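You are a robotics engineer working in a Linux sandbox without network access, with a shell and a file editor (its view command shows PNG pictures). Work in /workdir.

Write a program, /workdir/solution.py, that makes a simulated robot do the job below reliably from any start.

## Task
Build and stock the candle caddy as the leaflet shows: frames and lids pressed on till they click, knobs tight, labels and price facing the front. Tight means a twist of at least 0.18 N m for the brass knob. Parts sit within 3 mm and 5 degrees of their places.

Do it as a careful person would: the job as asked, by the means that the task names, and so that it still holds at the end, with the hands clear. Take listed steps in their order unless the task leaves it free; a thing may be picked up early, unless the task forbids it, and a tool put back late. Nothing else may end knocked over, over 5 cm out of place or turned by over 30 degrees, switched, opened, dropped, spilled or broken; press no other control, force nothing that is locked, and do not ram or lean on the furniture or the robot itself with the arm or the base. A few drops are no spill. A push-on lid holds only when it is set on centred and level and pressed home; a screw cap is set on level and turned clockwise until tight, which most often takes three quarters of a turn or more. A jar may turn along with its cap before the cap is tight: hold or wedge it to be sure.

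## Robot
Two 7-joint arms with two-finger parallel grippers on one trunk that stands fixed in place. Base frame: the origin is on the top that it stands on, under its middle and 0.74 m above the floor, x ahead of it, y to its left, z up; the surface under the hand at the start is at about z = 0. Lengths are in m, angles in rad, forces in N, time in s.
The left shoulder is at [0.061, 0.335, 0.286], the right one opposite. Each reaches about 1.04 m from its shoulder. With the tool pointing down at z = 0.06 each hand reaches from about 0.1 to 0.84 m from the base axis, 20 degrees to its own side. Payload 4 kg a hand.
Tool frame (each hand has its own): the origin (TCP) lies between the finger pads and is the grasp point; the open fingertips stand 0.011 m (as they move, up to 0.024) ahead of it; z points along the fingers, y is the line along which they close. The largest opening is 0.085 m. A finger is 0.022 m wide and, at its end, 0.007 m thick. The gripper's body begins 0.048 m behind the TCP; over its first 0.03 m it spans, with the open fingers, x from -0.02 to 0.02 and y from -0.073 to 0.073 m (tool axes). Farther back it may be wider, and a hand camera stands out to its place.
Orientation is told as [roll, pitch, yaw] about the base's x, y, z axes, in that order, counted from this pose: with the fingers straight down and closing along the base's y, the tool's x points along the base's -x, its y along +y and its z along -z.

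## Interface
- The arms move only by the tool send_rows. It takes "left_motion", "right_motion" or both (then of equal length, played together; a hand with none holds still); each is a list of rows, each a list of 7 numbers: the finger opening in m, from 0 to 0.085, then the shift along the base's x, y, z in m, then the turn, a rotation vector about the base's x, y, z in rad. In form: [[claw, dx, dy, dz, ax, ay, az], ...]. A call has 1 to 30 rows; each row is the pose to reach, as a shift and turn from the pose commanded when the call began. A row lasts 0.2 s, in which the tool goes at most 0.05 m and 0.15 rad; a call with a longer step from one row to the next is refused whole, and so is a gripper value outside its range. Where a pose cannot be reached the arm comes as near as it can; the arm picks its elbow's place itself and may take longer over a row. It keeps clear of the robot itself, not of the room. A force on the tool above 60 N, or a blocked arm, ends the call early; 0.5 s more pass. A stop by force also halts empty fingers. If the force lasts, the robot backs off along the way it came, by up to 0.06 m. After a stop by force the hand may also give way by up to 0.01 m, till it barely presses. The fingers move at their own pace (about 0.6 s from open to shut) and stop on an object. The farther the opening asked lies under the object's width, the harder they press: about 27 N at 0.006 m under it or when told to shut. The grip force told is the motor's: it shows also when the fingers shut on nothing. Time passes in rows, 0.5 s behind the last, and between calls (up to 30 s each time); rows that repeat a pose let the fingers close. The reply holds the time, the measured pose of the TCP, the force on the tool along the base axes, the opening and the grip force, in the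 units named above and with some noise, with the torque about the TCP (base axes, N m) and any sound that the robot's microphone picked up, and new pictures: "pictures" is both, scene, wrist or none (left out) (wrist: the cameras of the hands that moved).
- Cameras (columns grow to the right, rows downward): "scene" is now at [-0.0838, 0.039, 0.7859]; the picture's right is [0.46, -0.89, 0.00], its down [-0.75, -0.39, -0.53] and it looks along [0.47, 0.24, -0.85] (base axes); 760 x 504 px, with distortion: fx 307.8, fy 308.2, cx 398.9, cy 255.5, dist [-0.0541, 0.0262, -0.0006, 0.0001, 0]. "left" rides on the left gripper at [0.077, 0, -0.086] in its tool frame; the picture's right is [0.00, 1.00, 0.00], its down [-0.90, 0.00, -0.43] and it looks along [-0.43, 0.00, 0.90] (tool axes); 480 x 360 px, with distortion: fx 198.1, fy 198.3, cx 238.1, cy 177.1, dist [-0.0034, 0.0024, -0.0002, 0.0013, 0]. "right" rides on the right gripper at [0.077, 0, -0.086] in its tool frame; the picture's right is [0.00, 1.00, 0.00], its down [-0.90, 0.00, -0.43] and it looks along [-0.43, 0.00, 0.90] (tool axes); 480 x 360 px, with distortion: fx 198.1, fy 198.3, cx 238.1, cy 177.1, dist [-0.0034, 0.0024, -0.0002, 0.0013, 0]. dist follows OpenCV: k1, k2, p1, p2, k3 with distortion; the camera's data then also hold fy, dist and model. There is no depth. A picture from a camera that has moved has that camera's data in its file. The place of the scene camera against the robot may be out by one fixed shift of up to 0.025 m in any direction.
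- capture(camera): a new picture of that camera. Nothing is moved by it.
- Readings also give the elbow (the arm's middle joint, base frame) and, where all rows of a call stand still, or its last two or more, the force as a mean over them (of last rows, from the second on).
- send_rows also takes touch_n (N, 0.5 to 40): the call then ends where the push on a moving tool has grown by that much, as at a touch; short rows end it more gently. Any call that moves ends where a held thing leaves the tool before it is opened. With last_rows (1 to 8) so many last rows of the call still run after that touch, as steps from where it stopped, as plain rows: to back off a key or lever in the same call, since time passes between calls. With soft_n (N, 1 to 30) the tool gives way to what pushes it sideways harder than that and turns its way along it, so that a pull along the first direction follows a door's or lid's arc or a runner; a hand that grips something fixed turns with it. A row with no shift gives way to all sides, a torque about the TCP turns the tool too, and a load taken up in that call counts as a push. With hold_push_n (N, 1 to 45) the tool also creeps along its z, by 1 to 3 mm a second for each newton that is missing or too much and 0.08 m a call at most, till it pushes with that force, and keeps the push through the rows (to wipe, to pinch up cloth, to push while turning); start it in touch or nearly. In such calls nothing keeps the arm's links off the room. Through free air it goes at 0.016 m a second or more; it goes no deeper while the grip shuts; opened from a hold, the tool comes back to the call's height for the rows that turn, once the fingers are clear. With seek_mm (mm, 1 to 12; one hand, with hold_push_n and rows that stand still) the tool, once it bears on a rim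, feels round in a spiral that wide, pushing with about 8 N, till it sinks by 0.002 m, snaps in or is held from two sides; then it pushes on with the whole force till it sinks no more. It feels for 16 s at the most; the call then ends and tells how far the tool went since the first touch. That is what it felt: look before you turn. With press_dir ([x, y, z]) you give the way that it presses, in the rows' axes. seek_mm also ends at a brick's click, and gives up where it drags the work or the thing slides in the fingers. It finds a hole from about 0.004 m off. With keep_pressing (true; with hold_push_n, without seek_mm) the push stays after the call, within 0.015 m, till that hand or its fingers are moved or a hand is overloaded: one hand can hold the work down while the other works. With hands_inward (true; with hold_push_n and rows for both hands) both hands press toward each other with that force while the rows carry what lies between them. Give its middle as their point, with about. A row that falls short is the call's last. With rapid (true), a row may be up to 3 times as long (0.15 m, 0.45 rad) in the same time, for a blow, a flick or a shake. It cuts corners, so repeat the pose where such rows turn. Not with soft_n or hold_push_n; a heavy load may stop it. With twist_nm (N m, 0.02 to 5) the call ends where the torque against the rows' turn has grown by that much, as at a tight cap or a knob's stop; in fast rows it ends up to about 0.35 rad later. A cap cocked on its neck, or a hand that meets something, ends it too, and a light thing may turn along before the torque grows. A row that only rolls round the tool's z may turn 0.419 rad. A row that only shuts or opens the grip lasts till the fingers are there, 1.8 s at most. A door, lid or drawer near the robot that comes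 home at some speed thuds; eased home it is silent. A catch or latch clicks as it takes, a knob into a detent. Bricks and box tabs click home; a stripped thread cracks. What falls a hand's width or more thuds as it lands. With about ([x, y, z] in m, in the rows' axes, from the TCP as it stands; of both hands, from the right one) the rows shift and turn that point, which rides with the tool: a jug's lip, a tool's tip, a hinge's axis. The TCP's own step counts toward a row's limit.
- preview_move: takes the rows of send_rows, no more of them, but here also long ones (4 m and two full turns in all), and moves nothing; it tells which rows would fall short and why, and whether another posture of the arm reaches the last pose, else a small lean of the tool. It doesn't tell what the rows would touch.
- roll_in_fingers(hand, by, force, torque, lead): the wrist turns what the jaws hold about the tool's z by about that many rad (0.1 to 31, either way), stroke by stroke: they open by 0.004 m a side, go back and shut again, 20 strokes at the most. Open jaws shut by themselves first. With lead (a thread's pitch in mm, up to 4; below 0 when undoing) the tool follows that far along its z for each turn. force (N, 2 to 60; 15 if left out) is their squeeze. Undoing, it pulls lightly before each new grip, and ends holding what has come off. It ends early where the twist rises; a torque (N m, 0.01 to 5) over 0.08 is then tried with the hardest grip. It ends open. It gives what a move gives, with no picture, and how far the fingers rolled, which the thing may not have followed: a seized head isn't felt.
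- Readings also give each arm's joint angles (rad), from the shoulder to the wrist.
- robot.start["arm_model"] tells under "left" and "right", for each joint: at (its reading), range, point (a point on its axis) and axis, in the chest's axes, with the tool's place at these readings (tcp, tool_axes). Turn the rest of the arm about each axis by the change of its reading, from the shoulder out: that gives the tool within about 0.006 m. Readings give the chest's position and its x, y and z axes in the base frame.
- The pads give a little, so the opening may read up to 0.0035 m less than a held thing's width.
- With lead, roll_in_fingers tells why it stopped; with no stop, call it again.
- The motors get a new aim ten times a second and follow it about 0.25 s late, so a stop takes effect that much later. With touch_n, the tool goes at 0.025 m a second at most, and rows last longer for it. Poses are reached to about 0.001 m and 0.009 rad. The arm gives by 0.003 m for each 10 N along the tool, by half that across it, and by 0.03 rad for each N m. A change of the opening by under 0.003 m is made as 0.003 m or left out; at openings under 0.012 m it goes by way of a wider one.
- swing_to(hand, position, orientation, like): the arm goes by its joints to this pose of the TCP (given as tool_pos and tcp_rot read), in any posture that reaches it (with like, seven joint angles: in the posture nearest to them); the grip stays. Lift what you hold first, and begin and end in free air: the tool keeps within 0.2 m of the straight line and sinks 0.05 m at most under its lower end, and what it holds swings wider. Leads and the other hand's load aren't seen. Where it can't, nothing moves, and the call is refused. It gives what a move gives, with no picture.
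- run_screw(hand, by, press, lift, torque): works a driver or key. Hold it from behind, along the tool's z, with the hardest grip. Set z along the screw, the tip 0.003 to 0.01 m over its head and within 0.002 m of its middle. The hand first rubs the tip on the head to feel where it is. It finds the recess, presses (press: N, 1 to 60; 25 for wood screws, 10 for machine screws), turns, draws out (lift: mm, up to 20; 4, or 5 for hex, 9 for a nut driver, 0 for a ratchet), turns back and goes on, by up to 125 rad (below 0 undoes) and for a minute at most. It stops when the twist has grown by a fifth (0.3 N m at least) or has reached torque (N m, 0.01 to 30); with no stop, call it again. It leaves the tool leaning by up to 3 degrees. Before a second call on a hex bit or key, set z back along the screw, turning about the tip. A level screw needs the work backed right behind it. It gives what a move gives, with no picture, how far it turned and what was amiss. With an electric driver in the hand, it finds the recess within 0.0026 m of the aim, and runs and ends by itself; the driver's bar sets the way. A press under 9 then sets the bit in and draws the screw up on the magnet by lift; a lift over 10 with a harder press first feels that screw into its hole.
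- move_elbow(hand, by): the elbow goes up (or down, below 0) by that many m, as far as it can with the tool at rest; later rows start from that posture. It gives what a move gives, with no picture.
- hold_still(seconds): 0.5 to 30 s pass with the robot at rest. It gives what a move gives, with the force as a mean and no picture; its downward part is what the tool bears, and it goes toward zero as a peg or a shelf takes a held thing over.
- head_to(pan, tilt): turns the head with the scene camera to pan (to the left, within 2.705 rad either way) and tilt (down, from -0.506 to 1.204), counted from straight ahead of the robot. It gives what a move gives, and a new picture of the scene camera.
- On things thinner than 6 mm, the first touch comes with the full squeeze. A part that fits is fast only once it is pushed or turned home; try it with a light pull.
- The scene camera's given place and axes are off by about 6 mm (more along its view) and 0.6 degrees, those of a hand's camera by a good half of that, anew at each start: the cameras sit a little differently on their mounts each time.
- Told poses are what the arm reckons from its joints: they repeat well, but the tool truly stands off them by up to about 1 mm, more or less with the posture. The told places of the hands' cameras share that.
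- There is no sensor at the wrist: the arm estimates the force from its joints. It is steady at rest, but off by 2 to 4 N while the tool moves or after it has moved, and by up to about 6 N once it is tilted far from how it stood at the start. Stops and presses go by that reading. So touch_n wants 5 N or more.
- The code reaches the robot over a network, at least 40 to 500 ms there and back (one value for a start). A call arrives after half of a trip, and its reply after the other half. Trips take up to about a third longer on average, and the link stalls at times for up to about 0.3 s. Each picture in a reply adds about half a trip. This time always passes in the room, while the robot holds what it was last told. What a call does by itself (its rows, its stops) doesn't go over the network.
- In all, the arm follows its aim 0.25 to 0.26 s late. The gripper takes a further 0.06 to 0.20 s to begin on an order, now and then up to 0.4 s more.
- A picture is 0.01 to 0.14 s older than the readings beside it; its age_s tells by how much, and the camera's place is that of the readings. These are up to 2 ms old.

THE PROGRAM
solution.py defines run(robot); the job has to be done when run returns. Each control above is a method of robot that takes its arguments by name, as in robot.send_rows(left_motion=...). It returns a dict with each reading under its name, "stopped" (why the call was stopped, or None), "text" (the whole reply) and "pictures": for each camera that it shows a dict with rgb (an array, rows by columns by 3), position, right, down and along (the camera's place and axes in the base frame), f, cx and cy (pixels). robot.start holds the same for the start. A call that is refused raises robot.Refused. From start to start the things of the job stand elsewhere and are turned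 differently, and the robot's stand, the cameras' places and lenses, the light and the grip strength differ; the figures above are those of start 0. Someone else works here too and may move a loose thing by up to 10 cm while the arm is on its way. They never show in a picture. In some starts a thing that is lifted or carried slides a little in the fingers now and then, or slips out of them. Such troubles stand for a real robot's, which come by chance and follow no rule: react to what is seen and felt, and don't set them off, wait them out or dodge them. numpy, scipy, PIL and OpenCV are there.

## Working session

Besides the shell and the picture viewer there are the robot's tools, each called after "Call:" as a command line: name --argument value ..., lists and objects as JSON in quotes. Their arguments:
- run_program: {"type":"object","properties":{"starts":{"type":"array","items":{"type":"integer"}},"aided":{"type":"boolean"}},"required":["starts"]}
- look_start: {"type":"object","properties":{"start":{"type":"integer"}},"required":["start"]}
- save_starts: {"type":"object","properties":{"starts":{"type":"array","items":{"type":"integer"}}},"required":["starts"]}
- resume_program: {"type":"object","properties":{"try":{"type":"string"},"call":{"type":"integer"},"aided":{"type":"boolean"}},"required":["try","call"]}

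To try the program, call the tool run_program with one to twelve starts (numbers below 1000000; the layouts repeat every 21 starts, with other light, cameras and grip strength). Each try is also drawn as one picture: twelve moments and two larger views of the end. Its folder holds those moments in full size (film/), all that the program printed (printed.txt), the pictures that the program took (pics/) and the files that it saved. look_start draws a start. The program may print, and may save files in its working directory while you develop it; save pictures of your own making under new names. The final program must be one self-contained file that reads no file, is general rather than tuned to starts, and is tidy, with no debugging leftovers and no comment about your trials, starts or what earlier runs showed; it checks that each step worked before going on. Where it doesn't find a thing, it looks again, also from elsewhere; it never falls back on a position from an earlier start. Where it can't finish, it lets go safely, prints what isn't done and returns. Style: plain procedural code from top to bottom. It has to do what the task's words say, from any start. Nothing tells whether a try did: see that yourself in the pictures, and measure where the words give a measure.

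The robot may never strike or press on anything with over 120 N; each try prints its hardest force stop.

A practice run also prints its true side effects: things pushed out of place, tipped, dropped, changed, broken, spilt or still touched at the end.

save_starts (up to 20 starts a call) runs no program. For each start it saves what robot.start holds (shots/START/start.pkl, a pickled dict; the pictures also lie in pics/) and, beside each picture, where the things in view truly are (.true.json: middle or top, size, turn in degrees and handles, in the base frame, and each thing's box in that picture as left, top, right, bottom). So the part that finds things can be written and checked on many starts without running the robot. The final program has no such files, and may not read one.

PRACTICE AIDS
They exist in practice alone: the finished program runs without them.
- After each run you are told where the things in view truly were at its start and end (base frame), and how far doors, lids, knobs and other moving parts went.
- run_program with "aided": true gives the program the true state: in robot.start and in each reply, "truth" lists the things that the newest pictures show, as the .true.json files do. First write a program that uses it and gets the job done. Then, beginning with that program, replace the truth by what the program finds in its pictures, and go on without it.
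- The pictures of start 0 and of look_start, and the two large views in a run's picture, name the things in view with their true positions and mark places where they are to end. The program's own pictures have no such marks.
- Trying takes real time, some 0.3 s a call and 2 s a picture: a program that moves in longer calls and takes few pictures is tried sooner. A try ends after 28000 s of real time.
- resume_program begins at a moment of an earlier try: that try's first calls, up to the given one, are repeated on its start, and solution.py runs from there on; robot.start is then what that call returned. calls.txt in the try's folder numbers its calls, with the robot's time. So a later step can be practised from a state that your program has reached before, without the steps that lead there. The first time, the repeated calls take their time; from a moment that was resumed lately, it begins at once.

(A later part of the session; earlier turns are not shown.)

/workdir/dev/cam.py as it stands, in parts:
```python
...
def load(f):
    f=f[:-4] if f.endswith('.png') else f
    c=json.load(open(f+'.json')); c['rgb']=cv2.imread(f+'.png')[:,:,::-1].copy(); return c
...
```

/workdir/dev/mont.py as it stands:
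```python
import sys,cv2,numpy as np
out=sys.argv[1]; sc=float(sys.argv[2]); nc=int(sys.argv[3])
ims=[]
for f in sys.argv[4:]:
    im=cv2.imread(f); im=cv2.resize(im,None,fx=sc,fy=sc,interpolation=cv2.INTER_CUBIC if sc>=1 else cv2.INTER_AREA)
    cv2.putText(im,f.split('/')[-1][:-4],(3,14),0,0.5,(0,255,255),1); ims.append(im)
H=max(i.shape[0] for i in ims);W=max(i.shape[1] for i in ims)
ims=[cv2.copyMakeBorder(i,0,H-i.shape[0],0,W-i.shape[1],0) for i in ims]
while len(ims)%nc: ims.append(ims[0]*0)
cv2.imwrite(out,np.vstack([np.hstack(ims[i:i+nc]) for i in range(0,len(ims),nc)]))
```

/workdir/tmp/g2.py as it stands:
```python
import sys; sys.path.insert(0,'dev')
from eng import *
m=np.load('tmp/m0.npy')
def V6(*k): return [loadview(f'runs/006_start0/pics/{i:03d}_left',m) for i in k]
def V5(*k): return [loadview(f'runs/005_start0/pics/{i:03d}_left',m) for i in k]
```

```bash
cd /workdir; cat tmp/lay.py; cat tmp/g3.py | head -80; cat tmp/g4.py | head -80; cat tmp/g_base2.py; ls runs/005_start0/pics runs/006_start0/pics runs/004_start0/pics runs/003_start0/pics
```

```text
import json,pickle,numpy as np,collections
def truth(s):
    seen={}
    for c in ['scene','left','right']:
        d=json.load(open(f'shots/{s}/pics/000_{c}.true.json'))
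        for k,v in d.items():
            if isinstance(v,list):
                for x in v: seen[(x['name'],tuple(x['centre']))]=x
    return list(seen.values())
if __name__=='__main__':
  for s in range(20):
    t=truth(s)
    d=pickle.load(open(f'shots/{s}/start.pkl','rb'))
    print(s,d['left_tool_pos'],d['right_tool_pos'],d['arm_model']['left']['point'][0],d['arm_model']['right']['point'][0],d['chest position'])
    by=collections.defaultdict(list)
    for x in t: by[x['name']].append((x['centre'][0],x['centre'][1],x['centre'][2],x['yaw']))
    for k in sorted(by): print('   ',k,by[k], [x['size'] for x in t if x['name']==k][0])
exec(open('tmp/g2.py').read())
def make(p):
    s=[block((-p['a'],p['a']),(-p['W'],p['W']),(0,p['z1']),'iron')]
    for i in(-1,1):
        s.append(block((i*p['b'],i*p['L']),(-p['W'],p['W']),(0,p['z1']),'iron'))
        r=p['rr']
        s.append(block((-p['rx']-r,p['rx']+r),(i*p['ry']-r,i*p['ry']+r),(p['rz']-r,p['rz']+r),'iron') if SQ else rod((-p['rx'],i*p['ry'],p['rz']),(p['rx'],i*p['ry'],p['rz']),p['rr'],'iron'))
        s.append(block((i*p['rx']-r,i*p['rx']+r),(-p['ry'],p['ry']),(p['rz']-r,p['rz']+r),'iron') if SQ else rod((i*p['rx'],-p['ry'],p['rz']),(i*p['rx'],p['ry'],p['rz']),p['rr'],'iron'))
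        for k in range(9): s.append(disc(p['bx']*(k-4)/4,i*p['ry'],(p['z1'],p['rz']),0.0008,'iron'))
        for j in(-1,1):
            s.append(block((i*0.13,i*0.155),(j*p['c'],j*(p['W']-0.0002)),(0,p['z1']),'iron'))
    return s
par=dict(a=0.141,b=0.149,L=0.158,W=0.03,z1=0.002,rx=0.122,ry=0.028,rz=0.025,rr=0.0016,bx=0.122,c=0.009)
V=V6(81,84,86,89,10,12,14,17,75)+V5(11,35,38,40)
for SQ in (0,1):
  _,Ps,S,p,E=geofit(V,make,par,[[0.513,0.259,np.radians(91)]],list(par),m,False,reaches=(6,4,3,2,2))
a=np.hstack([wireframe(V[i],[(S,Ps[0])])[200:700,300:1200] for i in (0,12)])
b=np.hstack([ruler(ortho(V[i],Ps[0]@frame((x,0,z)),450,450,res),res,0.005) for i,x,z,res in ((3,-0.145,0.002,0.0001),(11,0.05,0.008,0.0002),(3,-0.05,0.008,0.0002),(10,0.05,0.008,0.0002))])
def make(p):
    s=[block((-p['L'],p['L']),(-p['W'],p['W']),(0,p['H']),'walnut')]
    for i in(-1,1): s.append(disc(i*p['x'],0,(p['H']-1e-4,p['H']+5e-5),p['r'],'hole'))
    return s
par=dict(L=0.163,W=0.011,H=0.016,x=0.145,r=0.004)
V=V6(7,10,14,17)+V5(44,31)
_,Ps,S,p,E=geofit(V,make,par,[[0.18,0.222,np.radians(86)]],list(par),m,False,reaches=(6,4,3,2,2))
V=V6(93,95)
F=upright(0.29,-0.052,0,np.radians(82))@frame((0,0,0.13),np.array([[0,-1,0],[0,0,1],[-1,0,0]]).T)
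c=np.hstack([ruler(ortho(v,F,600,1000,0.0003),0.0003) for v in V]+[ruler(ortho(V5(44)[0],Ps[0]@frame((0.145,0,0.016)),600,1000,0.0001),0.0001,0.005)])
cv2.imwrite('tmp/a.png',np.vstack([a,b,c]))
exec(open('tmp/g2.py').read())
import pickle
for h in('left','right'):
    L=[]
    for s in range(20):
        d=pickle.load(open(f'shots/{s}/start.pkl','rb'));c=d['pictures'][h]
        T=frame(d[h+'_tool_pos'],Rotation.from_euler('xyz',d[h+'_tcp_rot']).as_matrix()@DOWN)
        M=inverse(T)@frame(c['position'],np.array([c['right'],c['down'],c['along']]).T);L.append(np.r_[M[:3,3],M[:3,2],M[:3,0],c['f'],c['cx'],c['cy']])
    print(np.mean(L,0),np.std(L,0))
ims=[]
def crop(v,scene,P,w=300,h=300):
    x,y=(project(v,P)*4).astype(int); im=cv2.copyMakeBorder(wireframe(v,scene,4),h,h,w,w,0); return im[y+h//2:y+h//2+h,x+w//2:x+w//2+w]
def make(p): return [disc(0,0,(0,p['H']),p['R'],'green',p['r']),disc(0,0,(0,p['w']),p['r']+1e-4,'wax')]
V=V5(15,17,20)
_,Ps,S,p,E=geofit(V,make,dict(H=0.062,R=0.0235,r=0.0205,w=0.047),[[0.421,0.565,0]],['R','r','w'],m,False,reaches=(4,3,2,2))
ims+=[crop(v,[(S,Ps[0])],(0.421,0.565,0.04)) for v in V]
def make(p): return [disc(0,0,(0,p['h']),p['R'],'brass'),disc(0,0,(0,p['H']),p['r'],'brass')]
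V=V5(11,6,35,40,8)+V6(81)
_,Ps,S,p,E=geofit(V,make,dict(H=0.024,R=0.013,r=0.009,h=0.018),[[0.544,0.552,0]],['R','r','h'],m,False,reaches=(4,3,2,2))
ims+=[crop(v,[(S,Ps[0])],(0.544,0.552,0.012)) for v in (V[0],V[1],V[3])]
def make(p): return [disc(0,0,(p['h'],p['H']),p['R'],'oak'),disc(0,0,(0,p['h']),p['r'],'oak')]
V=V6(66,78,93,95)+V5(26,29,31)
_,Ps,S,p,E=geofit(V,make,dict(H=0.017,R=0.0245,r=0.02,h=0.007),[[0.403,-0.022,0]],['R','h','H'],m,False,reaches=(4,3,2,2))
ims+=[crop(v,[(S,Ps[0])],(0.403,-0.022,0.012)) for v in (V[0],V[2],V[3])]
def make(p): return [block((-p['a'],p['a']),(-p['b'],p['b']),(0,p['h']),'oak'),block((-0.03,0.03),(-0.002,0.002),(0.006,0.04),'oak')]
V=V5(6,8,11,17,20)
_,Ps,S,p,E=geofit(V,make,dict(a=0.04,b=0.02,h=0.018),[[0.553,0.686,np.radians(111)]],['a','b','h'],m,False,reaches=(6,4,3,2,2))
ims+=[crop(v,[(S,Ps[0])],(0.553,0.686,0.02),450) for v in (V[0],V[2])]
def make(p): return [block((-p['a'],p['a']),(-p['b'],p['b']),(0,p['h']),'oak')]
V=V6(66,78,93,95,7,12)+V5(26,29,31)
_,Ps,S,p,E=geofit(V,make,dict(a=0.075,b=0.06,h=0.028),[[0.284,-0.0965,np.radians(82)]],['a','b','h'],m,False,reaches=(8,6,4,3,2,2))
rack=(S,Ps[0])
def make(p):
    s=[block((-p['t'],p['t']),(-p['w'],p['w']),(p['c1'],p['top']),'iron'),block((-p['ct'],p['ct']),(-p['cw'],p['cw']),(p['c0'],p['c1']),'iron'),disc(0,0,(p['top'],0.256),0.003,'unknown')]
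    for j in(-1,1):
        s+=[disc(0,j*p['y'],(0.006,p['k']),p['r'],'iron'),rod((0,j*p['y'],p['k']),(0,j*p['y2'],p['c0']),p['r'],'iron'),disc(0,j*p['y'],(0.028,p['col']),p['cr'],'iron')]
    return s
par=dict(t=0.003,w=0.008,c0=0.115,c1=0.121,top=0.229,ct=0.006,cw=0.03,y=0.042,k=0.062,r=0.0025,y2=0.0225,col=0.031,cr=0.005)
V=V6(66,78,93,95)+V5(26,29,31)
_,Ps,S,p,E=geofit(V,make,par,[[0.29,-0.052,np.radians(82)]],[k for k in par if k not in('t','ct')],m,False,reaches=(4,3,2,2),others=lambda v:[rack])
ims+=[crop(V[2],[(S,Ps[0]),rack],(0.29,-0.052,z),600) for z in(0.04,0.11)]+[crop(V[0],[(S,Ps[0]),rack],(0.33,-0.055,0.04),600)]
cv2.imwrite('tmp/a.png',np.vstack([np.hstack(ims[:6]),np.hstack(ims[6:11]),np.hstack(ims[11:])]))
exec(open('tmp/g_base.py').read().split("m,Ps,S,p,E=")[0])
par.update(z0=0.010,z1=0.012,rz=0.035,ry=0.0467,sr=0.0063,hr=0.0032,hx=0.0358,hz0=0.0045,hz=0.018,fz1=0.0135,L=0.14)
m,Ps,S,p,E=geofit(V,make,par,[[0.3664,0.2265,np.radians(85.85)]],[k for k in par if k not in('sz','sx','L')],m,True,reaches=(3,2,2))
lens0=V[0]['lens'].copy()
def res(x):
    out=[]
    for v,e in zip(V,E):
        v['lens']=lens0+np.array([[x[10],0,x[11]],[0,x[13],x[12]],[0,0,0]]); v2=dict(v,dist=v['dist']+[x[14],0,0,0,0])
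        out.append(misses(v2,e,upright(x[6],x[7],0,x[8]),x[9],v['told']@frame(x[:3],turn(*x[3:6])))[e['found']])
    return np.concatenate(out)
r=least_squares(res,np.r_[m,Ps[0][:2,3],yaw_of(Ps[0]),0,0,0,0,0,0],loss='soft_l1',f_scale=0.3,x_scale='jac');print(r.x,np.median(np.abs(r.fun)))
ims=[]
for i in (3,8,13,11):
    v,e=V[i],E[i]; v['lens']=lens0
    im=overlay(v,[],2); d=misses(v,e,Ps[0],0)
    for q,n,dd,f in zip(e['pixels'],e['normal'],d,e['found']):
        if f: cv2.line(im,tuple(np.int32(q*2+0.5)),tuple(np.int32((q+n*dd*12)*2+0.5)),(0,0,255))
    ims.append(im[60:620])
cv2.imwrite('tmp/a.png',np.vstack([np.hstack(ims[:2]),np.hstack(ims[2:])]))
runs/003_start0/pics:
000_left.json
000_left.png
000_right.json
000_right.png
000_scene.json
000_scene.png
004_left.json
004_left.png
005_left.json
005_left.png
007_left.json
007_left.png
009_left.json
009_left.png
012_left.json
012_left.png
014_left.json
014_left.png
016_left.json
016_left.png
019_left.json
019_left.png

runs/004_start0/pics:
000_left.json
000_left.png
000_right.json
000_right.png
000_scene.json
000_scene.png
005_left.json
005_left.png
007_left.json
007_left.png
009_left.json
009_left.png
012_left.json
012_left.png
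014_left.json
014_left.png
016_left.json
016_left.png
019_left.json
019_left.png
021_left.json
021_left.png
023_left.json
023_left.png
025_left.json
025_left.png
028_left.json
028_left.png
030_left.json
030_left.png

runs/005_start0/pics:
000_left.json
000_left.png
000_right.json
000_right.png
000_scene.json
000_scene.png
004_left.json
004_left.png
006_left.json
006_left.png
008_left.json
008_left.png
011_left.json
011_left.png
013_left.json
013_left.png
015_left.json
015_left.png
017_left.json
017_left.png
020_left.json
020_left.png
022_left.json
022_left.png
024_left.json
024_left.png
026_left.json
026_left.png
029_left.json
029_left.png
031_left.json
031_left.png
033_left.json
033_left.png
035_left.json
035_left.png
038_left.json
038_left.png
040_left.json
040_left.png
044_left.json
044_left.png
047_right.json
047_right.png
051_right.json
051_right.png
053_right.json
053_right.png
055_right.json
055_right.png
060_right.json
060_right.png
062_right.json
062_right.png

runs/006_start0/pics:
000_left.json
000_left.png
000_right.json
000_right.png
000_scene.json
000_scene.png
005_left.json
005_left.png
007_left.json
007_left.png
010_left.json
010_left.png
012_left.json
012_left.png
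014_left.json
014_left.png
017_left.json
017_left.png
019_left.json
019_left.png
066_left.json
066_left.png
068_left.json
068_left.png
070_left.json
070_left.png
075_left.json
075_left.png
078_left.json
078_left.png
081_left.json
081_left.png
084_left.json
084_left.png
086_left.json
086_left.png
089_left.json
089_left.png
093_left.json
093_left.png
095_left.json
095_left.png
```

View /workdir/start0/pics/000_scene.png

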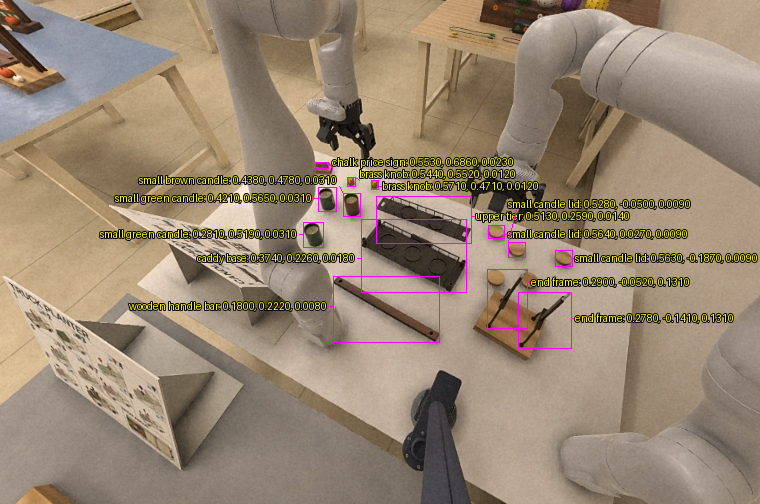

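```bash
cd /workdir; python3 tmp/lay.py; python3 -c "
import pickle
s=pickle.load(open('shots/0/start.pkl','rb'))
print(s.keys()); print(s['arm_model']); print(s['text'])
"; cat shots/0/pics/000_scene.true.json | head -c 3500
```

```text
0 [0.4344, 0.4516, 0.258] [0.3729, 0.0499, 0.3005] [0.06, 0.33, -0.1283] [0.06, -0.33, -0.1283] [-0.0, -0.0, 0.2858]
    brass knob [(0.571, 0.471, 0.012, 115.0), (0.544, 0.552, 0.012, 101.0)] [0.026, 0.026, 0.024]
    caddy base [(0.374, 0.226, 0.018, 86.0)] [0.304, 0.114, 0.036]
    chalk price sign [(0.553, 0.686, 0.023, 111.0)] [0.06, 0.004, 0.034]
    end frame [(0.278, -0.141, 0.131, 82.0), (0.29, -0.052, 0.131, 82.0)] [0.012, 0.096, 0.25]
    small brown candle [(0.438, 0.478, 0.031, 98.0), (0.344, 0.687, 0.031, 103.0), (0.243, 0.618, 0.031, 174.0)] [0.047, 0.047, 0.062]
    small candle lid [(0.564, 0.027, 0.009, 107.0), (0.528, -0.05, 0.009, 111.0), (0.563, -0.187, 0.009, 86.0)] [0.049, 0.049, 0.017]
    small green candle [(0.421, 0.565, 0.031, 43.0), (0.281, 0.519, 0.031, 104.0)] [0.047, 0.047, 0.062]
    upper tier [(0.513, 0.259, 0.014, 91.0)] [0.316, 0.06, 0.027]
    wooden handle bar [(0.18, 0.222, 0.008, -94.0)] [0.326, 0.022, 0.016]
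1 [0.3747, 0.4905, 0.3289] [0.3723, 0.0522, 0.3076] [0.06, 0.33, -0.1283] [0.06, -0.33, -0.1283] [0.0, 0.0001, 0.2858]
    brass knob [(0.466, 0.438, 0.012, 106.0), (0.542, 0.539, 0.012, 88.0)] [0.026, 0.026, 0.024]
    caddy base [(0.306, 0.222, 0.018, -107.0)] [0.304, 0.114, 0.036]
    chalk price sign [(0.496, 0.702, 0.023, 67.0)] [0.06, 0.004, 0.034]
    end frame [(0.268, -0.124, 0.131, 78.0), (0.286, -0.036, 0.131, 78.0)] [0.012, 0.096, 0.25]
    small brown candle [(0.388, 0.476, 0.031, 98.0), (0.293, 0.683, 0.031, 28.0), (0.287, 0.604, 0.031, 55.0)] [0.047, 0.047, 0.062]
    small candle lid [(0.508, 0.001, 0.009, 86.0), (0.523, -0.076, 0.009, -48.0), (0.484, -0.155, 0.009, 96.0)] [0.049, 0.049, 0.017]
    small green candle [(0.392, 0.562, 0.031, 48.0), (0.219, 0.52, 0.031, 104.0)] [0.047, 0.047, 0.062]
    upper tier [(0.479, 0.245, 0.014, 79.0)] [0.316, 0.06, 0.027]
    wooden handle bar [(0.12, 0.095, 0.008, -101.0)] [0.326, 0.022, 0.016]
2 [0.3806, 0.4834, 0.3119] [0.3742, 0.0365, 0.3264] [0.06, 0.33, -0.1283] [0.06, -0.33, -0.1283] [-0.0001, -0.0001, 0.2859]
    brass knob [(0.578, 0.512, 0.012, 88.0), (0.588, 0.567, 0.012, 116.0)] [0.026, 0.026, 0.024]
    caddy base [(0.37, 0.21, 0.018, 89.0)] [0.304, 0.114, 0.036]
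    chalk price sign [(0.543, 0.654, 0.023, 130.0)] [0.06, 0.004, 0.034]
    end frame [(0.234, -0.144, 0.131, 98.0), (0.221, -0.055, 0.131, 98.0)] [0.012, 0.096, 0.25]
    small brown candle [(0.453, 0.446, 0.031, 102.0), (0.431, 0.647, 0.031, -88.0), (0.348, 0.608, 0.031, 89.0)] [0.047, 0.047, 0.062]
    small candle lid [(0.535, 0.045, 0.009, 59.0), (0.562, -0.068, 0.009, 74.0), (0.467, -0.22, 0.009, 57.0)] [0.049, 0.049, 0.017]
    small green candle [(0.441, 0.56, 0.031, 41.0), (0.35, 0.534, 0.031, 163.0)] [0.047, 0.047, 0.062]
    upper tier [(0.569, 0.286, 0.014, 85.0)] [0.316, 0.06, 0.027]
    wooden handle bar [(0.232, 0.249, 0.008, 100.0)] [0.326, 0.022, 0.016]
3 [0.4224, 0.5904, 0.2524] [0.376, 0.0102, 0.3108] [0.06, 0.33, -0.1283] [0.06, -0.33, -0.1283] [-0.0001, 0.0001, 0.2858]
    brass knob [(0.567, 0.521, 0.012, 87.0), (0.543, 0.463, 0.012, 86.0)] [0.026, 0.026, 0.024]
    caddy base [(0.39, 0.274, 0.018, 90.0)] [0.304, 0.114, 0.036]
    chalk price sign [(0.459, 0.672, 0.023, 126.0)] [0.06, 0.004, 0.034]
    end frame [(0.257, -0.073, 0.131, 124.0), (0.206, 0.001, 0.131, 124.0)] [0.012, 0.096, 0.25]
    small brown candle [(0.432, 0.488, 0.031, -16.0), (0.368, 0.7, 0.031, 99.0), (0.329, 0.617, 0.031, 148.0)] [0.047, 0.047, 0.062]
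    small candle lid [(0.528, 0.015, 0.009, 76.0), (0.551, -0.068, 0.009, 93.0), (0.525, -0.167, 0.009, -58.0)] [0.049, 0.049, 0.017]
    small green candle [(0.418, 0.569, 0.031, 30.0), (0.305, 0.525, 0.031, 80.0)] [0.047, 0.047, 0.062]
    upper tier [(0.568, 0.233, 0.014, 93.0)] [0.316, 0.06, 0.027]
    wooden handle bar [(0.266, 0.256, 0.008, -101.0)] [0.326, 0.022, 0.016]
4 [0.3771, 0.5464, 0.3514] [0.3759, 0.0046, 0.2668] [0.06, 0.33, -0.1283] [0.06, -0.33, -0.1283] [0.0, 0.0, 0.2857]
    brass knob [(0.531, 0.51, 0.012, 87.0), (0.48, 0.522, 0.012, 82.0)] [0.026, 0.026, 0.024]
    caddy base [(0.357, 0.212, 0.018, 113.0)] [0.304, 0.114, 0.036]
    chalk price sign [(0.478, 0.681, 0.023, 74.0)] [0.06, 0.004, 0.034]
    end frame [(0.241, -0.113, 0.131, 87.0), (0.246, -0.023, 0.131, 87.0)] [0.012, 0.096, 0.25]
    small brown candle [(0.404, 0.475, 0.031, 31.0), (0.385, 0.681, 0.031, 93.0), (0.262, 0.636, 0.031, 150.0)] [0.047, 0.047, 0.062]
    small candle lid [(0.526, 0.064, 0.009, 91.0), (0.48, -0.008, 0.009, 105.0), (0.481, -0.197, 0.009, 104.0)] [0.049, 0.049, 0.017]
    small green candle [(0.379, 0.578, 0.031, -70.0), (0.227, 0.533, 0.031, 74.0)] [0.047, 0.047, 0.062]
    upper tier [(0.525, 0.303, 0.014, 92.0)] [0.316, 0.06, 0.027]
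    wooden handle bar [(0.199, 0.242, 0.008, 86.0)] [0.326, 0.022, 0.016]
5 [0.4535, 0.6004, 0.2814] [0.376, 0.0101, 0.3285] [0.06, 0.33, -0.1283] [0.06, -0.33, -0.1283] [-0.0001, -0.0, 0.2858]
    brass knob [(0.574, 0.48, 0.012, 71.0), (0.58, 0.563, 0.012, 98.0)] [0.026, 0.026, 0.024]
    caddy base [(0.389, 0.217, 0.018, 100.0)] [0.304, 0.114, 0.036]
    chalk price sign [(0.563, 0.663, 0.023, 64.0)] [0.06, 0.004, 0.034]
    end frame [(0.25, -0.143, 0.131, 78.0), (0.268, -0.055, 0.131, 78.0)] [0.012, 0.096, 0.25]
    small brown candle [(0.446, 0.468, 0.031, 122.0), (0.458, 0.66, 0.031, 179.0), (0.303, 0.567, 0.031, -72.0)] [0.047, 0.047, 0.062]
    small candle lid [(0.532, 0.029, 0.009, 85.0), (0.572, -0.061, 0.009, -93.0), (0.445, -0.191, 0.009, 85.0)] [0.049, 0.049, 0.017]
    small green candle [(0.424, 0.551, 0.031, 35.0), (0.323, 0.476, 0.031, 147.0)] [0.047, 0.047, 0.062]
    upper tier [(0.543, 0.264, 0.014, 89.0)] [0.316, 0.06, 0.027]
    wooden handle bar [(0.212, 0.377, 0.008, 81.0)] [0.326, 0.022, 0.016]
6 [0.4106, 0.4781, 0.3267] [0.3764, 0.014, 0.3305] [0.06, 0.33, -0.1283] [0.06, -0.33, -0.1283] [0.0001, 0.0001, 0.2856]
    brass knob [(0.416, 0.433, 0.012, 79.0), (0.296, 0.536, 0.012, 81.0)] [0.026, 0.026, 0.024]
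    caddy base [(0.252, 0.19, 0.018, 92.0)] [0.304, 0.114, 0.036]
    chalk price sign [(0.357, 0.632, 0.023, 68.0)] [0.06, 0.004, 0.034]
    end frame [(0.119, -0.178, 0.131, 97.0), (0.108, -0.088, 0.131, 97.0)] [0.012, 0.096, 0.25]
    small brown candle [(0.281, 0.428, 0.031, 132.0), (0.271, 0.645, 0.031, 124.0), (0.094, 0.511, 0.031, 111.0)] [0.047, 0.047, 0.062]
    small candle lid [(0.393, -0.048, 0.009, 86.0), (0.379, -0.121, 0.009, 97.0), (0.419, -0.204, 0.009, -46.0)] [0.049, 0.049, 0.017]
    small green candle [(0.198, 0.389, 0.031, -104.0), (0.204, 0.461, 0.031, 78.0)] [0.047, 0.047, 0.062]
    upper tier [(0.41, 0.184, 0.014, 84.0)] [0.316, 0.06, 0.027]
    wooden handle bar [(0.147, 0.177, 0.008, -88.0)] [0.326, 0.022, 0.016]
7 [0.4091, 0.471, 0.3077] [0.3732, 0.0456, 0.301] [0.06, 0.33, -0.1283] [0.06, -0.33, -0.1283] [0.0001, 0.0001, 0.2857]
    brass knob [(0.596, 0.455, 0.012, 111.0), (0.544, 0.462, 0.012, 69.0)] [0.026, 0.026, 0.024]
    caddy base [(0.37, 0.24, 0.018, 94.0)] [0.304, 0.114, 0.036]
    chalk price sign [(0.557, 0.619, 0.023, 59.0)] [0.06, 0.004, 0.034]
    end frame [(0.303, -0.16, 0.131, 117.0), (0.262, -0.08, 0.131, 117.0)] [0.012, 0.096, 0.25]
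    small brown candle [(0.445, 0.456, 0.031, -89.0), (0.318, 0.701, 0.031, -44.0), (0.354, 0.574, 0.031, 173.0)] [0.047, 0.047, 0.062]
    small candle lid [(0.491, 0.05, 0.009, 94.0), (0.568, -0.063, 0.009, 49.0), (0.543, -0.188, 0.009, 95.0)] [0.049, 0.049, 0.017]
    small green candle [(0.458, 0.556, 0.031, 45.0), (0.271, 0.505, 0.031, 101.0)] [0.047, 0.047, 0.062]
    upper tier [(0.555, 0.257, 0.014, 99.0)] [0.316, 0.06, 0.027]
    wooden handle bar [(0.232, 0.228, 0.008, 104.0)] [0.326, 0.022, 0.016]
8 [0.5145, 0.5506, 0.2672] [0.3739, 0.0422, 0.3047] [0.06, 0.33, -0.1283] [0.06, -0.33, -0.1283] [0.0001, -0.0, 0.2859]
    brass knob [(0.53, 0.482, 0.012, 91.0), (0.526, 0.561, 0.012, -129.0)] [0.026, 0.026, 0.024]
    caddy base [(0.356, 0.227, 0.018, 90.0)] [0.304, 0.114, 0.036]
    chalk price sign [(0.526, 0.695, 0.023, 101.0)] [0.06, 0.004, 0.034]
    end frame [(0.195, -0.064, 0.131, 82.0), (0.208, 0.025, 0.131, 82.0)] [0.012, 0.096, 0.25]
    small brown candle [(0.443, 0.49, 0.031, 150.0), (0.453, 0.664, 0.031, 78.0), (0.333, 0.518, 0.031, 169.0)] [0.047, 0.047, 0.062]
    small candle lid [(0.462, 0.13, 0.009, 101.0), (0.501, 0.056, 0.009, 81.0), (0.566, -0.065, 0.009, 110.0)] [0.049, 0.049, 0.017]
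    small green candle [(0.434, 0.573, 0.031, 48.0), (0.232, 0.536, 0.031, 94.0)] [0.047, 0.047, 0.062]
    upper tier [(0.551, 0.293, 0.014, 88.0)] [0.316, 0.06, 0.027]
    wooden handle bar [(0.181, 0.273, 0.008, 90.0)] [0.326, 0.022, 0.016]
9 [0.4601, 0.595, 0.2778] [0.3758, 0.0146, 0.29] [0.06, 0.33, -0.1283] [0.06, -0.33, -0.1283] [-0.0001, -0.0001, 0.2858]
    brass knob [(0.535, 0.429, 0.012, 96.0), (0.486, 0.439, 0.012, 67.0)] [0.026, 0.026, 0.024]
    caddy base [(0.356, 0.222, 0.018, -100.0)] [0.304, 0.114, 0.036]
    chalk price sign [(0.501, 0.583, 0.023, 120.0)] [0.06, 0.004, 0.034]
    end frame [(0.246, -0.194, 0.131, 114.0), (0.209, -0.111, 0.131, 114.0)] [0.012, 0.096, 0.25]
    small brown candle [(0.375, 0.44, 0.031, 125.0), (0.405, 0.649, 0.031, 67.0), (0.244, 0.541, 0.031, 115.0)] [0.047, 0.047, 0.062]
    small candle lid [(0.51, -0.007, 0.009, 98.0), (0.525, -0.11, 0.009, 102.0), (0.427, -0.224, 0.009, 83.0)] [0.049, 0.049, 0.017]
    small green candle [(0.392, 0.529, 0.031, 52.0), (0.253, 0.444, 0.031, 77.0)] [0.047, 0.047, 0.062]
    upper tier [(0.51, 0.236, 0.014, 90.0)] [0.316, 0.06, 0.027]
    wooden handle bar [(0.171, 0.199, 0.008, 86.0)] [0.326, 0.022, 0.016]
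10 [0.4098, 0.6309, 0.2958] [0.3715, 0.0596, 0.2479] [0.06, 0.33, -0.1283] [0.06, -0.33, -0.1283] [0.0, -0.0, 0.286]
    brass knob [(0.463, 0.481, 0.012, -115.0), (0.493, 0.576, 0.012, 119.0)] [0.026, 0.026, 0.024]
    caddy base [(0.297, 0.232, 0.018, 80.0)] [0.304, 0.114, 0.036]
    chalk price sign [(0.477, 0.678, 0.023, 59.0)] [0.06, 0.004, 0.034]
    end frame [(0.248, -0.095, 0.131, 119.0), (0.204, -0.016, 0.131, 119.0)] [0.012, 0.096, 0.25]
    small brown candle [(0.342, 0.488, 0.031, 136.0), (0.356, 0.686, 0.031, 116.0), (0.232, 0.581, 0.031, 143.0)] [0.047, 0.047, 0.062]
    small candle lid [(0.457, 0.056, 0.009, 77.0), (0.427, -0.045, 0.009, 98.0), (0.445, -0.192, 0.009, 86.0)] [0.049, 0.049, 0.017]
    small green candle [(0.315, 0.57, 0.031, 59.0), (0.262, 0.451, 0.031, 62.0)] [0.047, 0.047, 0.062]
    upper tier [(0.449, 0.277, 0.014, 92.0)] [0.316, 0.06, 0.027]
    wooden handle bar [(0.161, 0.358, 0.008, -88.0)] [0.326, 0.022, 0.016]
11 [0.4127, 0.6067, 0.2828] [0.3758, 0.0141, 0.3067] [0.06, 0.33, -0.1283] [0.06, -0.33, -0.1283] [-0.0, -0.0002, 0.2857]
    brass knob [(0.482, 0.482, 0.012, 69.0), (0.451, 0.571, 0.012, 119.0)] [0.026, 0.026, 0.024]
    caddy base [(0.344, 0.206, 0.018, -79.0)] [0.304, 0.114, 0.036]
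    chalk price sign [(0.531, 0.683, 0.023, 85.0)] [0.06, 0.004, 0.034]
    end frame [(0.262, -0.114, 0.131, 75.0), (0.286, -0.027, 0.131, 75.0)] [0.012, 0.096, 0.25]
    small brown candle [(0.386, 0.424, 0.031, 137.0), (0.394, 0.673, 0.031, 76.0), (0.25, 0.554, 0.031, 165.0)] [0.047, 0.047, 0.062]
    small candle lid [(0.539, 0.024, 0.009, 95.0), (0.476, -0.051, 0.009, 85.0), (0.441, -0.194, 0.009, 78.0)] [0.049, 0.049, 0.017]
    small green candle [(0.367, 0.584, 0.031, 41.0), (0.279, 0.463, 0.031, 88.0)] [0.047, 0.047, 0.062]
    upper tier [(0.516, 0.232, 0.014, 95.0)] [0.316, 0.06, 0.027]
    wooden handle bar [(0.205, 0.206, 0.008, 82.0)] [0.326, 0.022, 0.016]
12 [0.4391, 0.6108, 0.2469] [0.3716, 0.0601, 0.2596] [0.06, 0.33, -0.1283] [0.06, -0.33, -0.1283] [0.0001, 0.0, 0.2859]
    brass knob [(0.502, 0.465, 0.012, 98.0), (0.527, 0.574, 0.012, 71.0)] [0.026, 0.026, 0.024]
    caddy base [(0.403, 0.223, 0.018, 96.0)] [0.304, 0.114, 0.036]
    chalk price sign [(0.569, 0.688, 0.023, 111.0)] [0.06, 0.004, 0.034]
    end frame [(0.329, -0.088, 0.131, 119.0), (0.285, -0.01, 0.131, 119.0)] [0.012, 0.096, 0.25]
    small brown candle [(0.434, 0.487, 0.031, 136.0), (0.406, 0.675, 0.031, 117.0), (0.319, 0.656, 0.031, 171.0)] [0.047, 0.047, 0.062]
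    small candle lid [(0.528, 0.035, 0.009, 95.0), (0.563, -0.062, 0.009, -175.0), (0.454, -0.189, 0.009, -150.0)] [0.049, 0.049, 0.017]
    small green candle [(0.458, 0.58, 0.031, 177.0), (0.333, 0.514, 0.031, 81.0)] [0.047, 0.047, 0.062]
    upper tier [(0.549, 0.275, 0.014, 89.0)] [0.316, 0.06, 0.027]
    wooden handle bar [(0.233, 0.236, 0.008, 84.0)] [0.326, 0.022, 0.016]
13 [0.3898, 0.5813, 0.3517] [0.3755, 0.0233, 0.3335] [0.06, 0.33, -0.1283] [0.06, -0.33, -0.1283] [-0.0, -0.0, 0.2859]
    brass knob [(0.467, 0.488, 0.012, 86.0), (0.427, 0.581, 0.012, 7.0)] [0.026, 0.026, 0.024]
    caddy base [(0.288, 0.211, 0.018, -81.0)] [0.304, 0.114, 0.036]
    chalk price sign [(0.458, 0.686, 0.023, 95.0)] [0.06, 0.004, 0.034]
    end frame [(0.194, -0.128, 0.131, 86.0), (0.2, -0.038, 0.131, 86.0)] [0.012, 0.096, 0.25]
    small brown candle [(0.324, 0.483, 0.031, 157.0), (0.336, 0.659, 0.031, 117.0), (0.229, 0.644, 0.031, 9.0)] [0.047, 0.047, 0.062]
    small candle lid [(0.438, 0.017, 0.009, 88.0), (0.443, -0.063, 0.009, 102.0), (0.375, -0.188, 0.009, 148.0)] [0.049, 0.049, 0.017]
    small green candle [(0.336, 0.577, 0.031, 42.0), (0.192, 0.519, 0.031, 56.0)] [0.047, 0.047, 0.062]
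    upper tier [(0.463, 0.222, 0.014, 83.0)] [0.316, 0.06, 0.027]
    wooden handle bar [(0.157, 0.223, 0.008, 83.0)] [0.326, 0.022, 0.016]
14 [0.4162, 0.6269, 0.3225] [0.3727, 0.0486, 0.256] [0.06, 0.33, -0.1283] [0.06, -0.33, -0.1283] [0.0001, 0.0002, 0.2859]
    brass knob [(0.498, 0.5, 0.012, 123.0), (0.524, 0.562, 0.012, 91.0)] [0.026, 0.026, 0.024]
    caddy base [(0.322, 0.238, 0.018, 92.0)] [0.304, 0.114, 0.036]
    chalk price sign [(0.545, 0.684, 0.023, 90.0)] [0.06, 0.004, 0.034]
    end frame [(0.176, -0.079, 0.131, 113.0), (0.141, 0.004, 0.131, 113.0)] [0.012, 0.096, 0.25]
    small brown candle [(0.396, 0.493, 0.031, 101.0), (0.394, 0.7, 0.031, 121.0)] [0.047, 0.047, 0.062]
    small candle lid [(0.519, 0.085, 0.009, 59.0), (0.519, -0.044, 0.009, 91.0), (0.501, -0.124, 0.009, 125.0), (0.318, -0.077, 0.009, 12.0)] [0.049, 0.049, 0.017]
    small green candle [(0.386, 0.578, 0.031, 44.0), (0.255, 0.516, 0.031, -36.0)] [0.047, 0.047, 0.062]
    upper tier [(0.494, 0.296, 0.014, 82.0)] [0.316, 0.06, 0.027]
    wooden handle bar [(0.203, 0.291, 0.008, 99.0)] [0.326, 0.022, 0.016]
15 [0.4612, 0.506, 0.2422] [0.3739, 0.0409, 0.3412] [0.06, 0.33, -0.1283] [0.06, -0.33, -0.1283] [-0.0001, -0.0001, 0.2859]
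    brass knob [(0.496, 0.509, 0.012, 102.0), (0.582, 0.514, 0.012, -14.0)] [0.026, 0.026, 0.024]
    caddy base [(0.393, 0.266, 0.018, 95.0)] [0.304, 0.114, 0.036]
    chalk price sign [(0.558, 0.618, 0.023, 66.0)] [0.06, 0.004, 0.034]
    end frame [(0.292, -0.143, 0.131, 100.0), (0.277, -0.054, 0.131, 100.0)] [0.012, 0.096, 0.25]
    small brown candle [(0.429, 0.477, 0.031, 128.0), (0.45, 0.661, 0.031, -164.0), (0.281, 0.627, 0.031, 166.0)] [0.047, 0.047, 0.062]
    small candle lid [(0.572, 0.019, 0.009, 87.0), (0.542, -0.053, 0.009, 72.0), (0.463, -0.216, 0.009, 61.0)] [0.049, 0.049, 0.017]
    small green candle [(0.437, 0.58, 0.031, 58.0), (0.201, 0.483, 0.031, 90.0)] [0.047, 0.047, 0.062]
    upper tier [(0.559, 0.29, 0.014, 95.0)] [0.316, 0.06, 0.027]
    wooden handle bar [(0.229, 0.248, 0.008, 90.0)] [0.326, 0.022, 0.016]
16 [0.45, 0.4853, 0.3431] [0.4505, 0.0898, 0.2544] [0.06, 0.33, -0.1283] [0.06, -0.33, -0.1283] [0.0001, -0.0001, 0.2857]
    brass knob [(0.528, 0.513, 0.012, 111.0), (0.584, 0.455, 0.012, -16.0)] [0.026, 0.026, 0.024]
    caddy base [(0.433, 0.224, 0.018, 82.0)] [0.304, 0.114, 0.036]
    chalk price sign [(0.561, 0.624, 0.023, 72.0)] [0.06, 0.004, 0.034]
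    end frame [(0.287, -0.088, 0.131, 130.0), (0.23, -0.019, 0.131, 130.0)] [0.012, 0.096, 0.25]
    small brown candle [(0.455, 0.434, 0.031, 126.0), (0.457, 0.694, 0.031, 100.0), (0.38, 0.639, 0.031, 73.0)] [0.047, 0.047, 0.062]
    small candle lid [(0.575, 0.014, 0.009, 78.0), (0.562, -0.063, 0.009, 104.0), (0.539, -0.173, 0.009, 100.0)] [0.049, 0.049, 0.017]
    small green candle [(0.445, 0.536, 0.031, 57.0), (0.325, 0.465, 0.031, 70.0)] [0.047, 0.047, 0.062]
    upper tier [(0.577, 0.223, 0.014, 95.0)] [0.316, 0.06, 0.027]
    wooden handle bar [(0.248, 0.312, 0.008, 93.0)] [0.326, 0.022, 0.016]
17 [0.4331, 0.4528, 0.2611] [0.3759, 0.0028, 0.2568] [0.06, 0.33, -0.1283] [0.06, -0.33, -0.1283] [-0.0001, -0.0001, 0.2858]
    brass knob [(0.526, 0.492, 0.012, 99.0), (0.577, 0.516, 0.012, -3.0)] [0.026, 0.026, 0.024]
    caddy base [(0.41, 0.238, 0.018, 94.0)] [0.304, 0.114, 0.036]
    chalk price sign [(0.459, 0.722, 0.023, 66.0)] [0.06, 0.004, 0.034]
    end frame [(0.319, -0.126, 0.131, 95.0), (0.311, -0.036, 0.131, 95.0)] [0.012, 0.096, 0.25]
    small brown candle [(0.438, 0.45, 0.031, 138.0), (0.367, 0.699, 0.031, 146.0), (0.37, 0.615, 0.031, 135.0)] [0.047, 0.047, 0.062]
    small candle lid [(0.582, 0.015, 0.009, 95.0), (0.53, -0.081, 0.009, 90.0), (0.532, -0.165, 0.009, 123.0)] [0.049, 0.049, 0.017]
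    small green candle [(0.459, 0.548, 0.031, 22.0), (0.313, 0.466, 0.031, 26.0)] [0.047, 0.047, 0.062]
    upper tier [(0.569, 0.303, 0.014, -91.0)] [0.316, 0.06, 0.027]
    wooden handle bar [(0.254, 0.232, 0.008, 83.0)] [0.326, 0.022, 0.016]
18 [0.4129, 0.6415, 0.2928] [0.3736, 0.0436, 0.2585] [0.06, 0.33, -0.1283] [0.06, -0.33, -0.1283] [-0.0002, 0.0, 0.2858]
    brass knob [(0.423, 0.464, 0.012, 97.0), (0.408, 0.581, 0.012, 52.0)] [0.026, 0.026, 0.024]
    caddy base [(0.355, 0.26, 0.018, -82.0)] [0.304, 0.114, 0.036]
    chalk price sign [(0.473, 0.667, 0.023, 90.0)] [0.06, 0.004, 0.034]
    end frame [(0.162, -0.057, 0.131, 85.0), (0.17, 0.033, 0.131, 85.0)] [0.012, 0.096, 0.25]
    small brown candle [(0.346, 0.498, 0.031, 40.0), (0.342, 0.691, 0.031, 103.0), (0.188, 0.599, 0.031, 131.0)] [0.047, 0.047, 0.062]
    small candle lid [(0.485, 0.033, 0.009, 76.0), (0.482, -0.056, 0.009, 83.0), (0.433, -0.144, 0.009, 62.0)] [0.049, 0.049, 0.017]
    small green candle [(0.335, 0.586, 0.031, -2.0), (0.194, 0.49, 0.031, 174.0)] [0.047, 0.047, 0.062]
    upper tier [(0.492, 0.376, 0.014, 92.0)] [0.316, 0.06, 0.027]
    wooden handle bar [(0.189, 0.257, 0.008, -69.0)] [0.326, 0.022, 0.016]
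19 [0.4492, 0.5897, 0.3083] [0.3714, 0.0605, 0.3439] [0.06, 0.33, -0.1283] [0.06, -0.33, -0.1283] [-0.0001, -0.0002, 0.2857]
    brass knob [(0.485, 0.477, 0.012, -40.0), (0.472, 0.537, 0.012, 56.0)] [0.026, 0.026, 0.024]
    caddy base [(0.299, 0.249, 0.018, 93.0)] [0.304, 0.114, 0.036]
    chalk price sign [(0.461, 0.625, 0.023, 93.0)] [0.06, 0.004, 0.034]
    end frame [(0.162, -0.121, 0.131, 92.0), (0.16, -0.031, 0.131, 92.0)] [0.012, 0.096, 0.25]
    small brown candle [(0.307, 0.479, 0.031, 136.0), (0.331, 0.671, 0.031, 105.0), (0.239, 0.608, 0.031, 141.0)] [0.047, 0.047, 0.062]
    small candle lid [(0.439, 0.041, 0.009, -2.0), (0.44, -0.063, 0.009, -145.0), (0.341, -0.206, 0.009, 88.0)] [0.049, 0.049, 0.017]
    small green candle [(0.329, 0.578, 0.031, 49.0), (0.23, 0.478, 0.031, 78.0)] [0.047, 0.047, 0.062]
    upper tier [(0.436, 0.251, 0.014, 83.0)] [0.316, 0.06, 0.027]
    wooden handle bar [(0.169, 0.209, 0.008, 96.0)] [0.326, 0.022, 0.016]
dict_keys(['stopped', 'text', 't', 'left_tool_pos', 'left_tcp_rot', 'left_wrist_force', 'left_moment', 'left_finger_gap', 'left_grip_force', 'left_joint angles', 'left_elbow', 'right_tool_pos', 'right_tcp_rot', 'right_wrist_force', 'right_moment', 'right_finger_gap', 'right_grip_force', 'right_joint angles', 'right_elbow', 'chest position', 'chest axes', 'head pan, tilt', 'pictures', 'arm_model'])
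{'left': {'at': [0.15237, 0.27559, 0.60545, 1.74289, -0.1679, 1.17722, -2.64243], 'range': [[-3.05433, 3.05433], [-2.19911, 2.19911], [-3.05433, 3.05433], [0.03491, 2.53073], [-3.05433, 3.05433], [-2.04204, 2.04204], [-3.05433, 3.05433]], 'point': [[0.06, 0.33, -0.1283], [0.0608, 0.3353, 0.0], [0.1184, 0.3329, 0.2025], [0.1776, 0.3185, 0.4039], [0.349, 0.4052, 0.3227], [0.4348, 0.4519, 0.2819], [0.4346, 0.4517, 0.1144]], 'axis': [[0.0, 0.0, -1.0], [0.1517, 0.9884, 0.0], [0.2689, -0.0413, 0.9623], [-0.4166, 0.8958, 0.1548], [0.8096, 0.443, -0.3851], [-0.4798, 0.8774, 0.0005], [-0.0018, -0.0004, -1.0]], 'slides': [False, False, False, False, False, False, False], 'tcp': [0.4343, 0.4517, -0.0276], 'tool_axes': [[-1.0, -0.0013, 0.0018], [-0.0013, 1.0, -0.0004], [-0.0018, -0.0004, -1.0]]}, 'right': {'at': [0.88506, 0.44838, 0.01065, 1.29765, -0.00559, 1.39539, 2.26666], 'range': [[-3.05433, 3.05433], [-2.19911, 2.19911], [-3.05433, 3.05433], [0.03491, 2.53073], [-3.05433, 3.05433], [-2.04204, 2.04204], [-3.05433, 3.05433]], 'point': [[0.06, -0.33, -0.1283], [0.0642, -0.3334, 0.0], [0.1268, -0.2669, 0.1896], [0.1797, -0.1922, 0.3792], [0.3064, -0.0306, 0.3428], [0.3731, 0.0495, 0.3244], [0.3729, 0.0498, 0.1569]], 'axis': [[0.0, 0.0, 1.0], [-0.774, 0.6332, 0.0], [-0.2745, -0.3355, -0.9012], [-0.7678, 0.6406, -0.0046], [-0.6314, -0.7556, 0.1743], [-0.7672, 0.6414, 0.0008], [0.0005, -0.0007, 1.0]], 'slides': [False, False, False, False, False, False, False], 'tcp': [0.3729, 0.0499, 0.0149], 'tool_axes': [[-1.0, 0.0004, 0.0005], [0.0004, 1.0, 0.0007], [-0.0005, 0.0007, -1.0]]}}
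t: 0.0
left_tool_pos: [0.4344, 0.4516, 0.258]
left_tcp_rot: [0.0, 0.001, 0.002]
left_wrist_force: [0.0, 0.0, 0.0]
left_moment: [0.0, 0.0, 0.0]
left_finger_gap: 0.0852
left_grip_force: 0.1
left_joint angles: [0.152, 0.276, 0.606, 1.744, -0.168, 1.178, -2.642]
left_elbow: [0.1779, 0.3189, 0.6898]
right_tool_pos: [0.3729, 0.0499, 0.3005]
right_tcp_rot: [0.0, 0.0, 0.0]
right_wrist_force: [0.0, 0.0, 0.0]
right_moment: [0.0, 0.0, 0.0]
right_finger_gap: 0.0852
right_grip_force: 0.1
right_joint angles: [0.885, 0.449, 0.01, 1.299, -0.005, 1.395, 2.267]
right_elbow: [0.1799, -0.1917, 0.6651]
chest position: [-0.0, -0.0, 0.2858]
chest axes: [[1.0, 0.0, 0.0], [0.0, 1.0, 0.0], [0.0, 0.0, 1.0]]
head pan, tilt: [0.475, 1.009]
{"time_s": 0.0, "things": [{"name": "caddy base", "centre": [0.374, 0.226, 0.018], "size": [0.304, 0.114, 0.036], "yaw": 86.0, "tilt": 0, "foot_top_z": [0.0, 0.036], "box": [361, 219, 466, 292]}, {"name": "upper tier", "centre": [0.513, 0.259, 0.014], "size": [0.316, 0.06, 0.027], "yaw": 91.0, "tilt": 0, "foot_top_z": [0.0, 0.027], "box": [376, 196, 471, 243]}, {"name": "wooden handle bar", "centre": [0.18, 0.222, 0.008], "size": [0.326, 0.022, 0.016], "yaw": -94.0, "tilt": 0, "foot_top_z": [0.0, 0.016], "box": [333, 276, 439, 342]}, {"name": "small brown candle", "centre": [0.438, 0.478, 0.031], "size": [0.047, 0.047, 0.062], "yaw": 98.0, "tilt": 0, "foot_top_z": [0.0, 0.062], "box": [343, 193, 360, 216]}, {"name": "small green candle", "centre": [0.421, 0.565, 0.031], "size": [0.047, 0.047, 0.062], "yaw": 43.0, "tilt": 0, "foot_top_z": [0.0, 0.062], "box": [318, 187, 336, 211]}, {"name": "small brown candle", "centre": [0.344, 0.687, 0.031], "size": [0.047, 0.047, 0.062], "yaw": 103.0, "tilt": 0, "foot_top_z": [0.0, 0.062]}, {"name": "small green candle", "centre":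 [0.281, 0.519, 0.031], "size": [0.047, 0.047, 0.062], "yaw": 104.0, "tilt": 0, "foot_top_z": [0.0, 0.062], "box": [303, 222, 323, 247]}, {"name": "small brown candle", "centre": [0.243, 0.618, 0.031], "size": [0.047, 0.047, 0.062], "yaw": 174.0, "tilt": 0, "foot_top_z": [0.0, 0.062]}, {"name": "chalk price sign", "centre": [0.553, 0.686, 0.023], "size": [0.06, 0.004, 0.034], "yaw": 111.0, "tilt": 0, "foot_top_z": [0.006, 0.04], "box": [315, 162, 328, 168]}, {"name": "end frame", "centre": [0.278, -0.141, 0.131], "size": [0.012, 0.096, 0.25], "yaw": 82.0, "tilt": 0, "foot_top_z": [0.006, 0.256], "box": [518, 292, 571, 348]}, {"name": "brass knob", "centre": [0.571, 0.471, 0.012], "size": [0.026, 0.026, 0.024], "yaw": 115.0, "tilt": 0, "foot_top_z": [0.0, 0.024], "box": [371, 180, 378, 189]}, {"name": "end frame", "centre": [0.29, -0.052, 0.131], "size": [0.012, 0.096, 0.25], "yaw": 82.0, "tilt": 0, "foot_top_z": [0.006, 0.256], "box": [487, 269, 527, 328]}, {"name": "brass knob", "centre": [0.544, 0.552, 0.012], "size": [0.026, 0.026, 0.024], "yaw": 101.0, "tilt": 0, "foot_top_z": [0.0, 0.024], "box": [347, 177, 355, 186]}, {"name": "small candle lid", "centre": [0.564, 0.027, 0.009], "size": [0.049, 0.049, 0.017], "yaw": 107.0, "tilt": 0, "foot_top_z": [0.0, 0.017], "box": [488, 225, 504, 238]}, {"name": "small candle lid", "centre": [0.528, -0.05, 0.009], "size": [0.049, 0.049, 0.017], "yaw": 111.0, "tilt": 0, "foot_top_z": [0.0, 0.017], "box": [508, 242, 525, 257]}, {"name": "small candle lid", "centre": [0.563, -0.187, 0.009], "size": [0.049, 0.049, 0.017], "yaw": 86.0, "tilt": 0, "foot_top_z": [0.0, 0.017], "box": [555, 250, 572, 266]}]}
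```

```bash
cd /workdir; cat tmp/g2.py tmp/g_base.py; python3 dev/mont.py tmp/a.png 1 3 runs/006_start0/pics/0{05,07,10,66,75,93}_left.png runs/005_start0/pics/0{04,06,15}_left.png
```

```text
import sys; sys.path.insert(0,'dev')
from eng import *
m=np.load('tmp/m0.npy')
def V6(*k): return [loadview(f'runs/006_start0/pics/{i:03d}_left',m) for i in k]
def V5(*k): return [loadview(f'runs/005_start0/pics/{i:03d}_left',m) for i in k]
import sys; sys.path.insert(0,'dev')
from eng import *
def make(p):
    s=[block((-p['L'],p['L']),(-p['W'],p['W']),(p['z0'],p['z1']),'iron')]
    for i in(-1,1):
        s.append(rod((-p['rx'],i*p['ry'],p['rz']),(p['rx'],i*p['ry'],p['rz']),p['rr'],'iron'))
        s.append(rod((i*p['rx'],-p['ry'],p['rz']),(i*p['rx'],p['ry'],p['rz']),p['rr'],'iron'))
        for k in range(9): s.append(disc(p['bx']*(k-4)/4,i*p['ry'],(p['z1'],p['rz']),0.0008,'iron'))
        s.append(block((i*0.138,i*p['fx']),(-p['fy'],p['fy']),(p['fz0'],p['fz1']),'iron'))
        for j in(-1,1):
            s.append(disc(i*p['sx'],j*p['sy'],(p['z1'],p['sz']),p['sr'],'iron'))
            s.append(disc(i*p['sx'],j*p['sy'],(p['sz']-0.0001,p['sz']+0.00005),p['hr'],'hole'))
    s.append(block((-p['hx'],p['hx']),(-p['hy'],-p['W']),(p['hz0'],p['hz']),'iron'))
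    s.append(block((-p['gx'],p['gx']),(-p['gy0'],-p['gy1']),(p['hz']-0.0001,p['hz']+0.00005),'hole'))
    return s
par=dict(L=0.150,W=0.050,z0=0.010,z1=0.012,rx=0.128,ry=0.0465,rz=0.035,rr=0.0016,bx=0.128,sx=0.145,sy=0.042,sz=0.036,sr=0.006,hr=0.003,hx=0.0355,hy=0.064,hz0=0.004,hz=0.018,gx=0.0314,gy0=0.0606,gy1=0.0548,fx=0.152,fy=0.05,fz0=0,fz1=0.01)
m=np.load('tmp/m0.npy')
V=[loadview(f'runs/006_start0/pics/{k:03d}_left') for k in (5,7,10,12,14,17,19,66,68,70,75,78)]+[loadview(f'runs/005_start0/pics/{k:03d}_left') for k in (22,24,26,29,31,33)]
m,Ps,S,p,E=geofit(V,make,par,[[0.3664,0.2265,np.radians(85.85),0,0,0]]*len(V),[k for k in par if k not in('sz','rr','sx')],m,False,reaches=(3,2,2),which=list(range(len(V))))
for P in Ps: print(P[:3,3],Rotation.from_matrix(P[:3,:3]).as_euler('xyz'))
print([round(float(np.median(np.abs(misses(v,e,P,0)[e['found']]))),2) for v,e,P in zip(V,E,Ps)])
ims=[]
for z in (0.012,0.018):
  ims.append(np.hstack([ruler(ortho(V[i],Ps[i]@frame((x,0,z)),400,400,0.0002),0.0002,0.005) for i,x in ((13,0),(12,0.086),(11,-0.086),(15,-0.086))]))
cv2.imwrite('tmp/a.png',np.vstack(ims))
```

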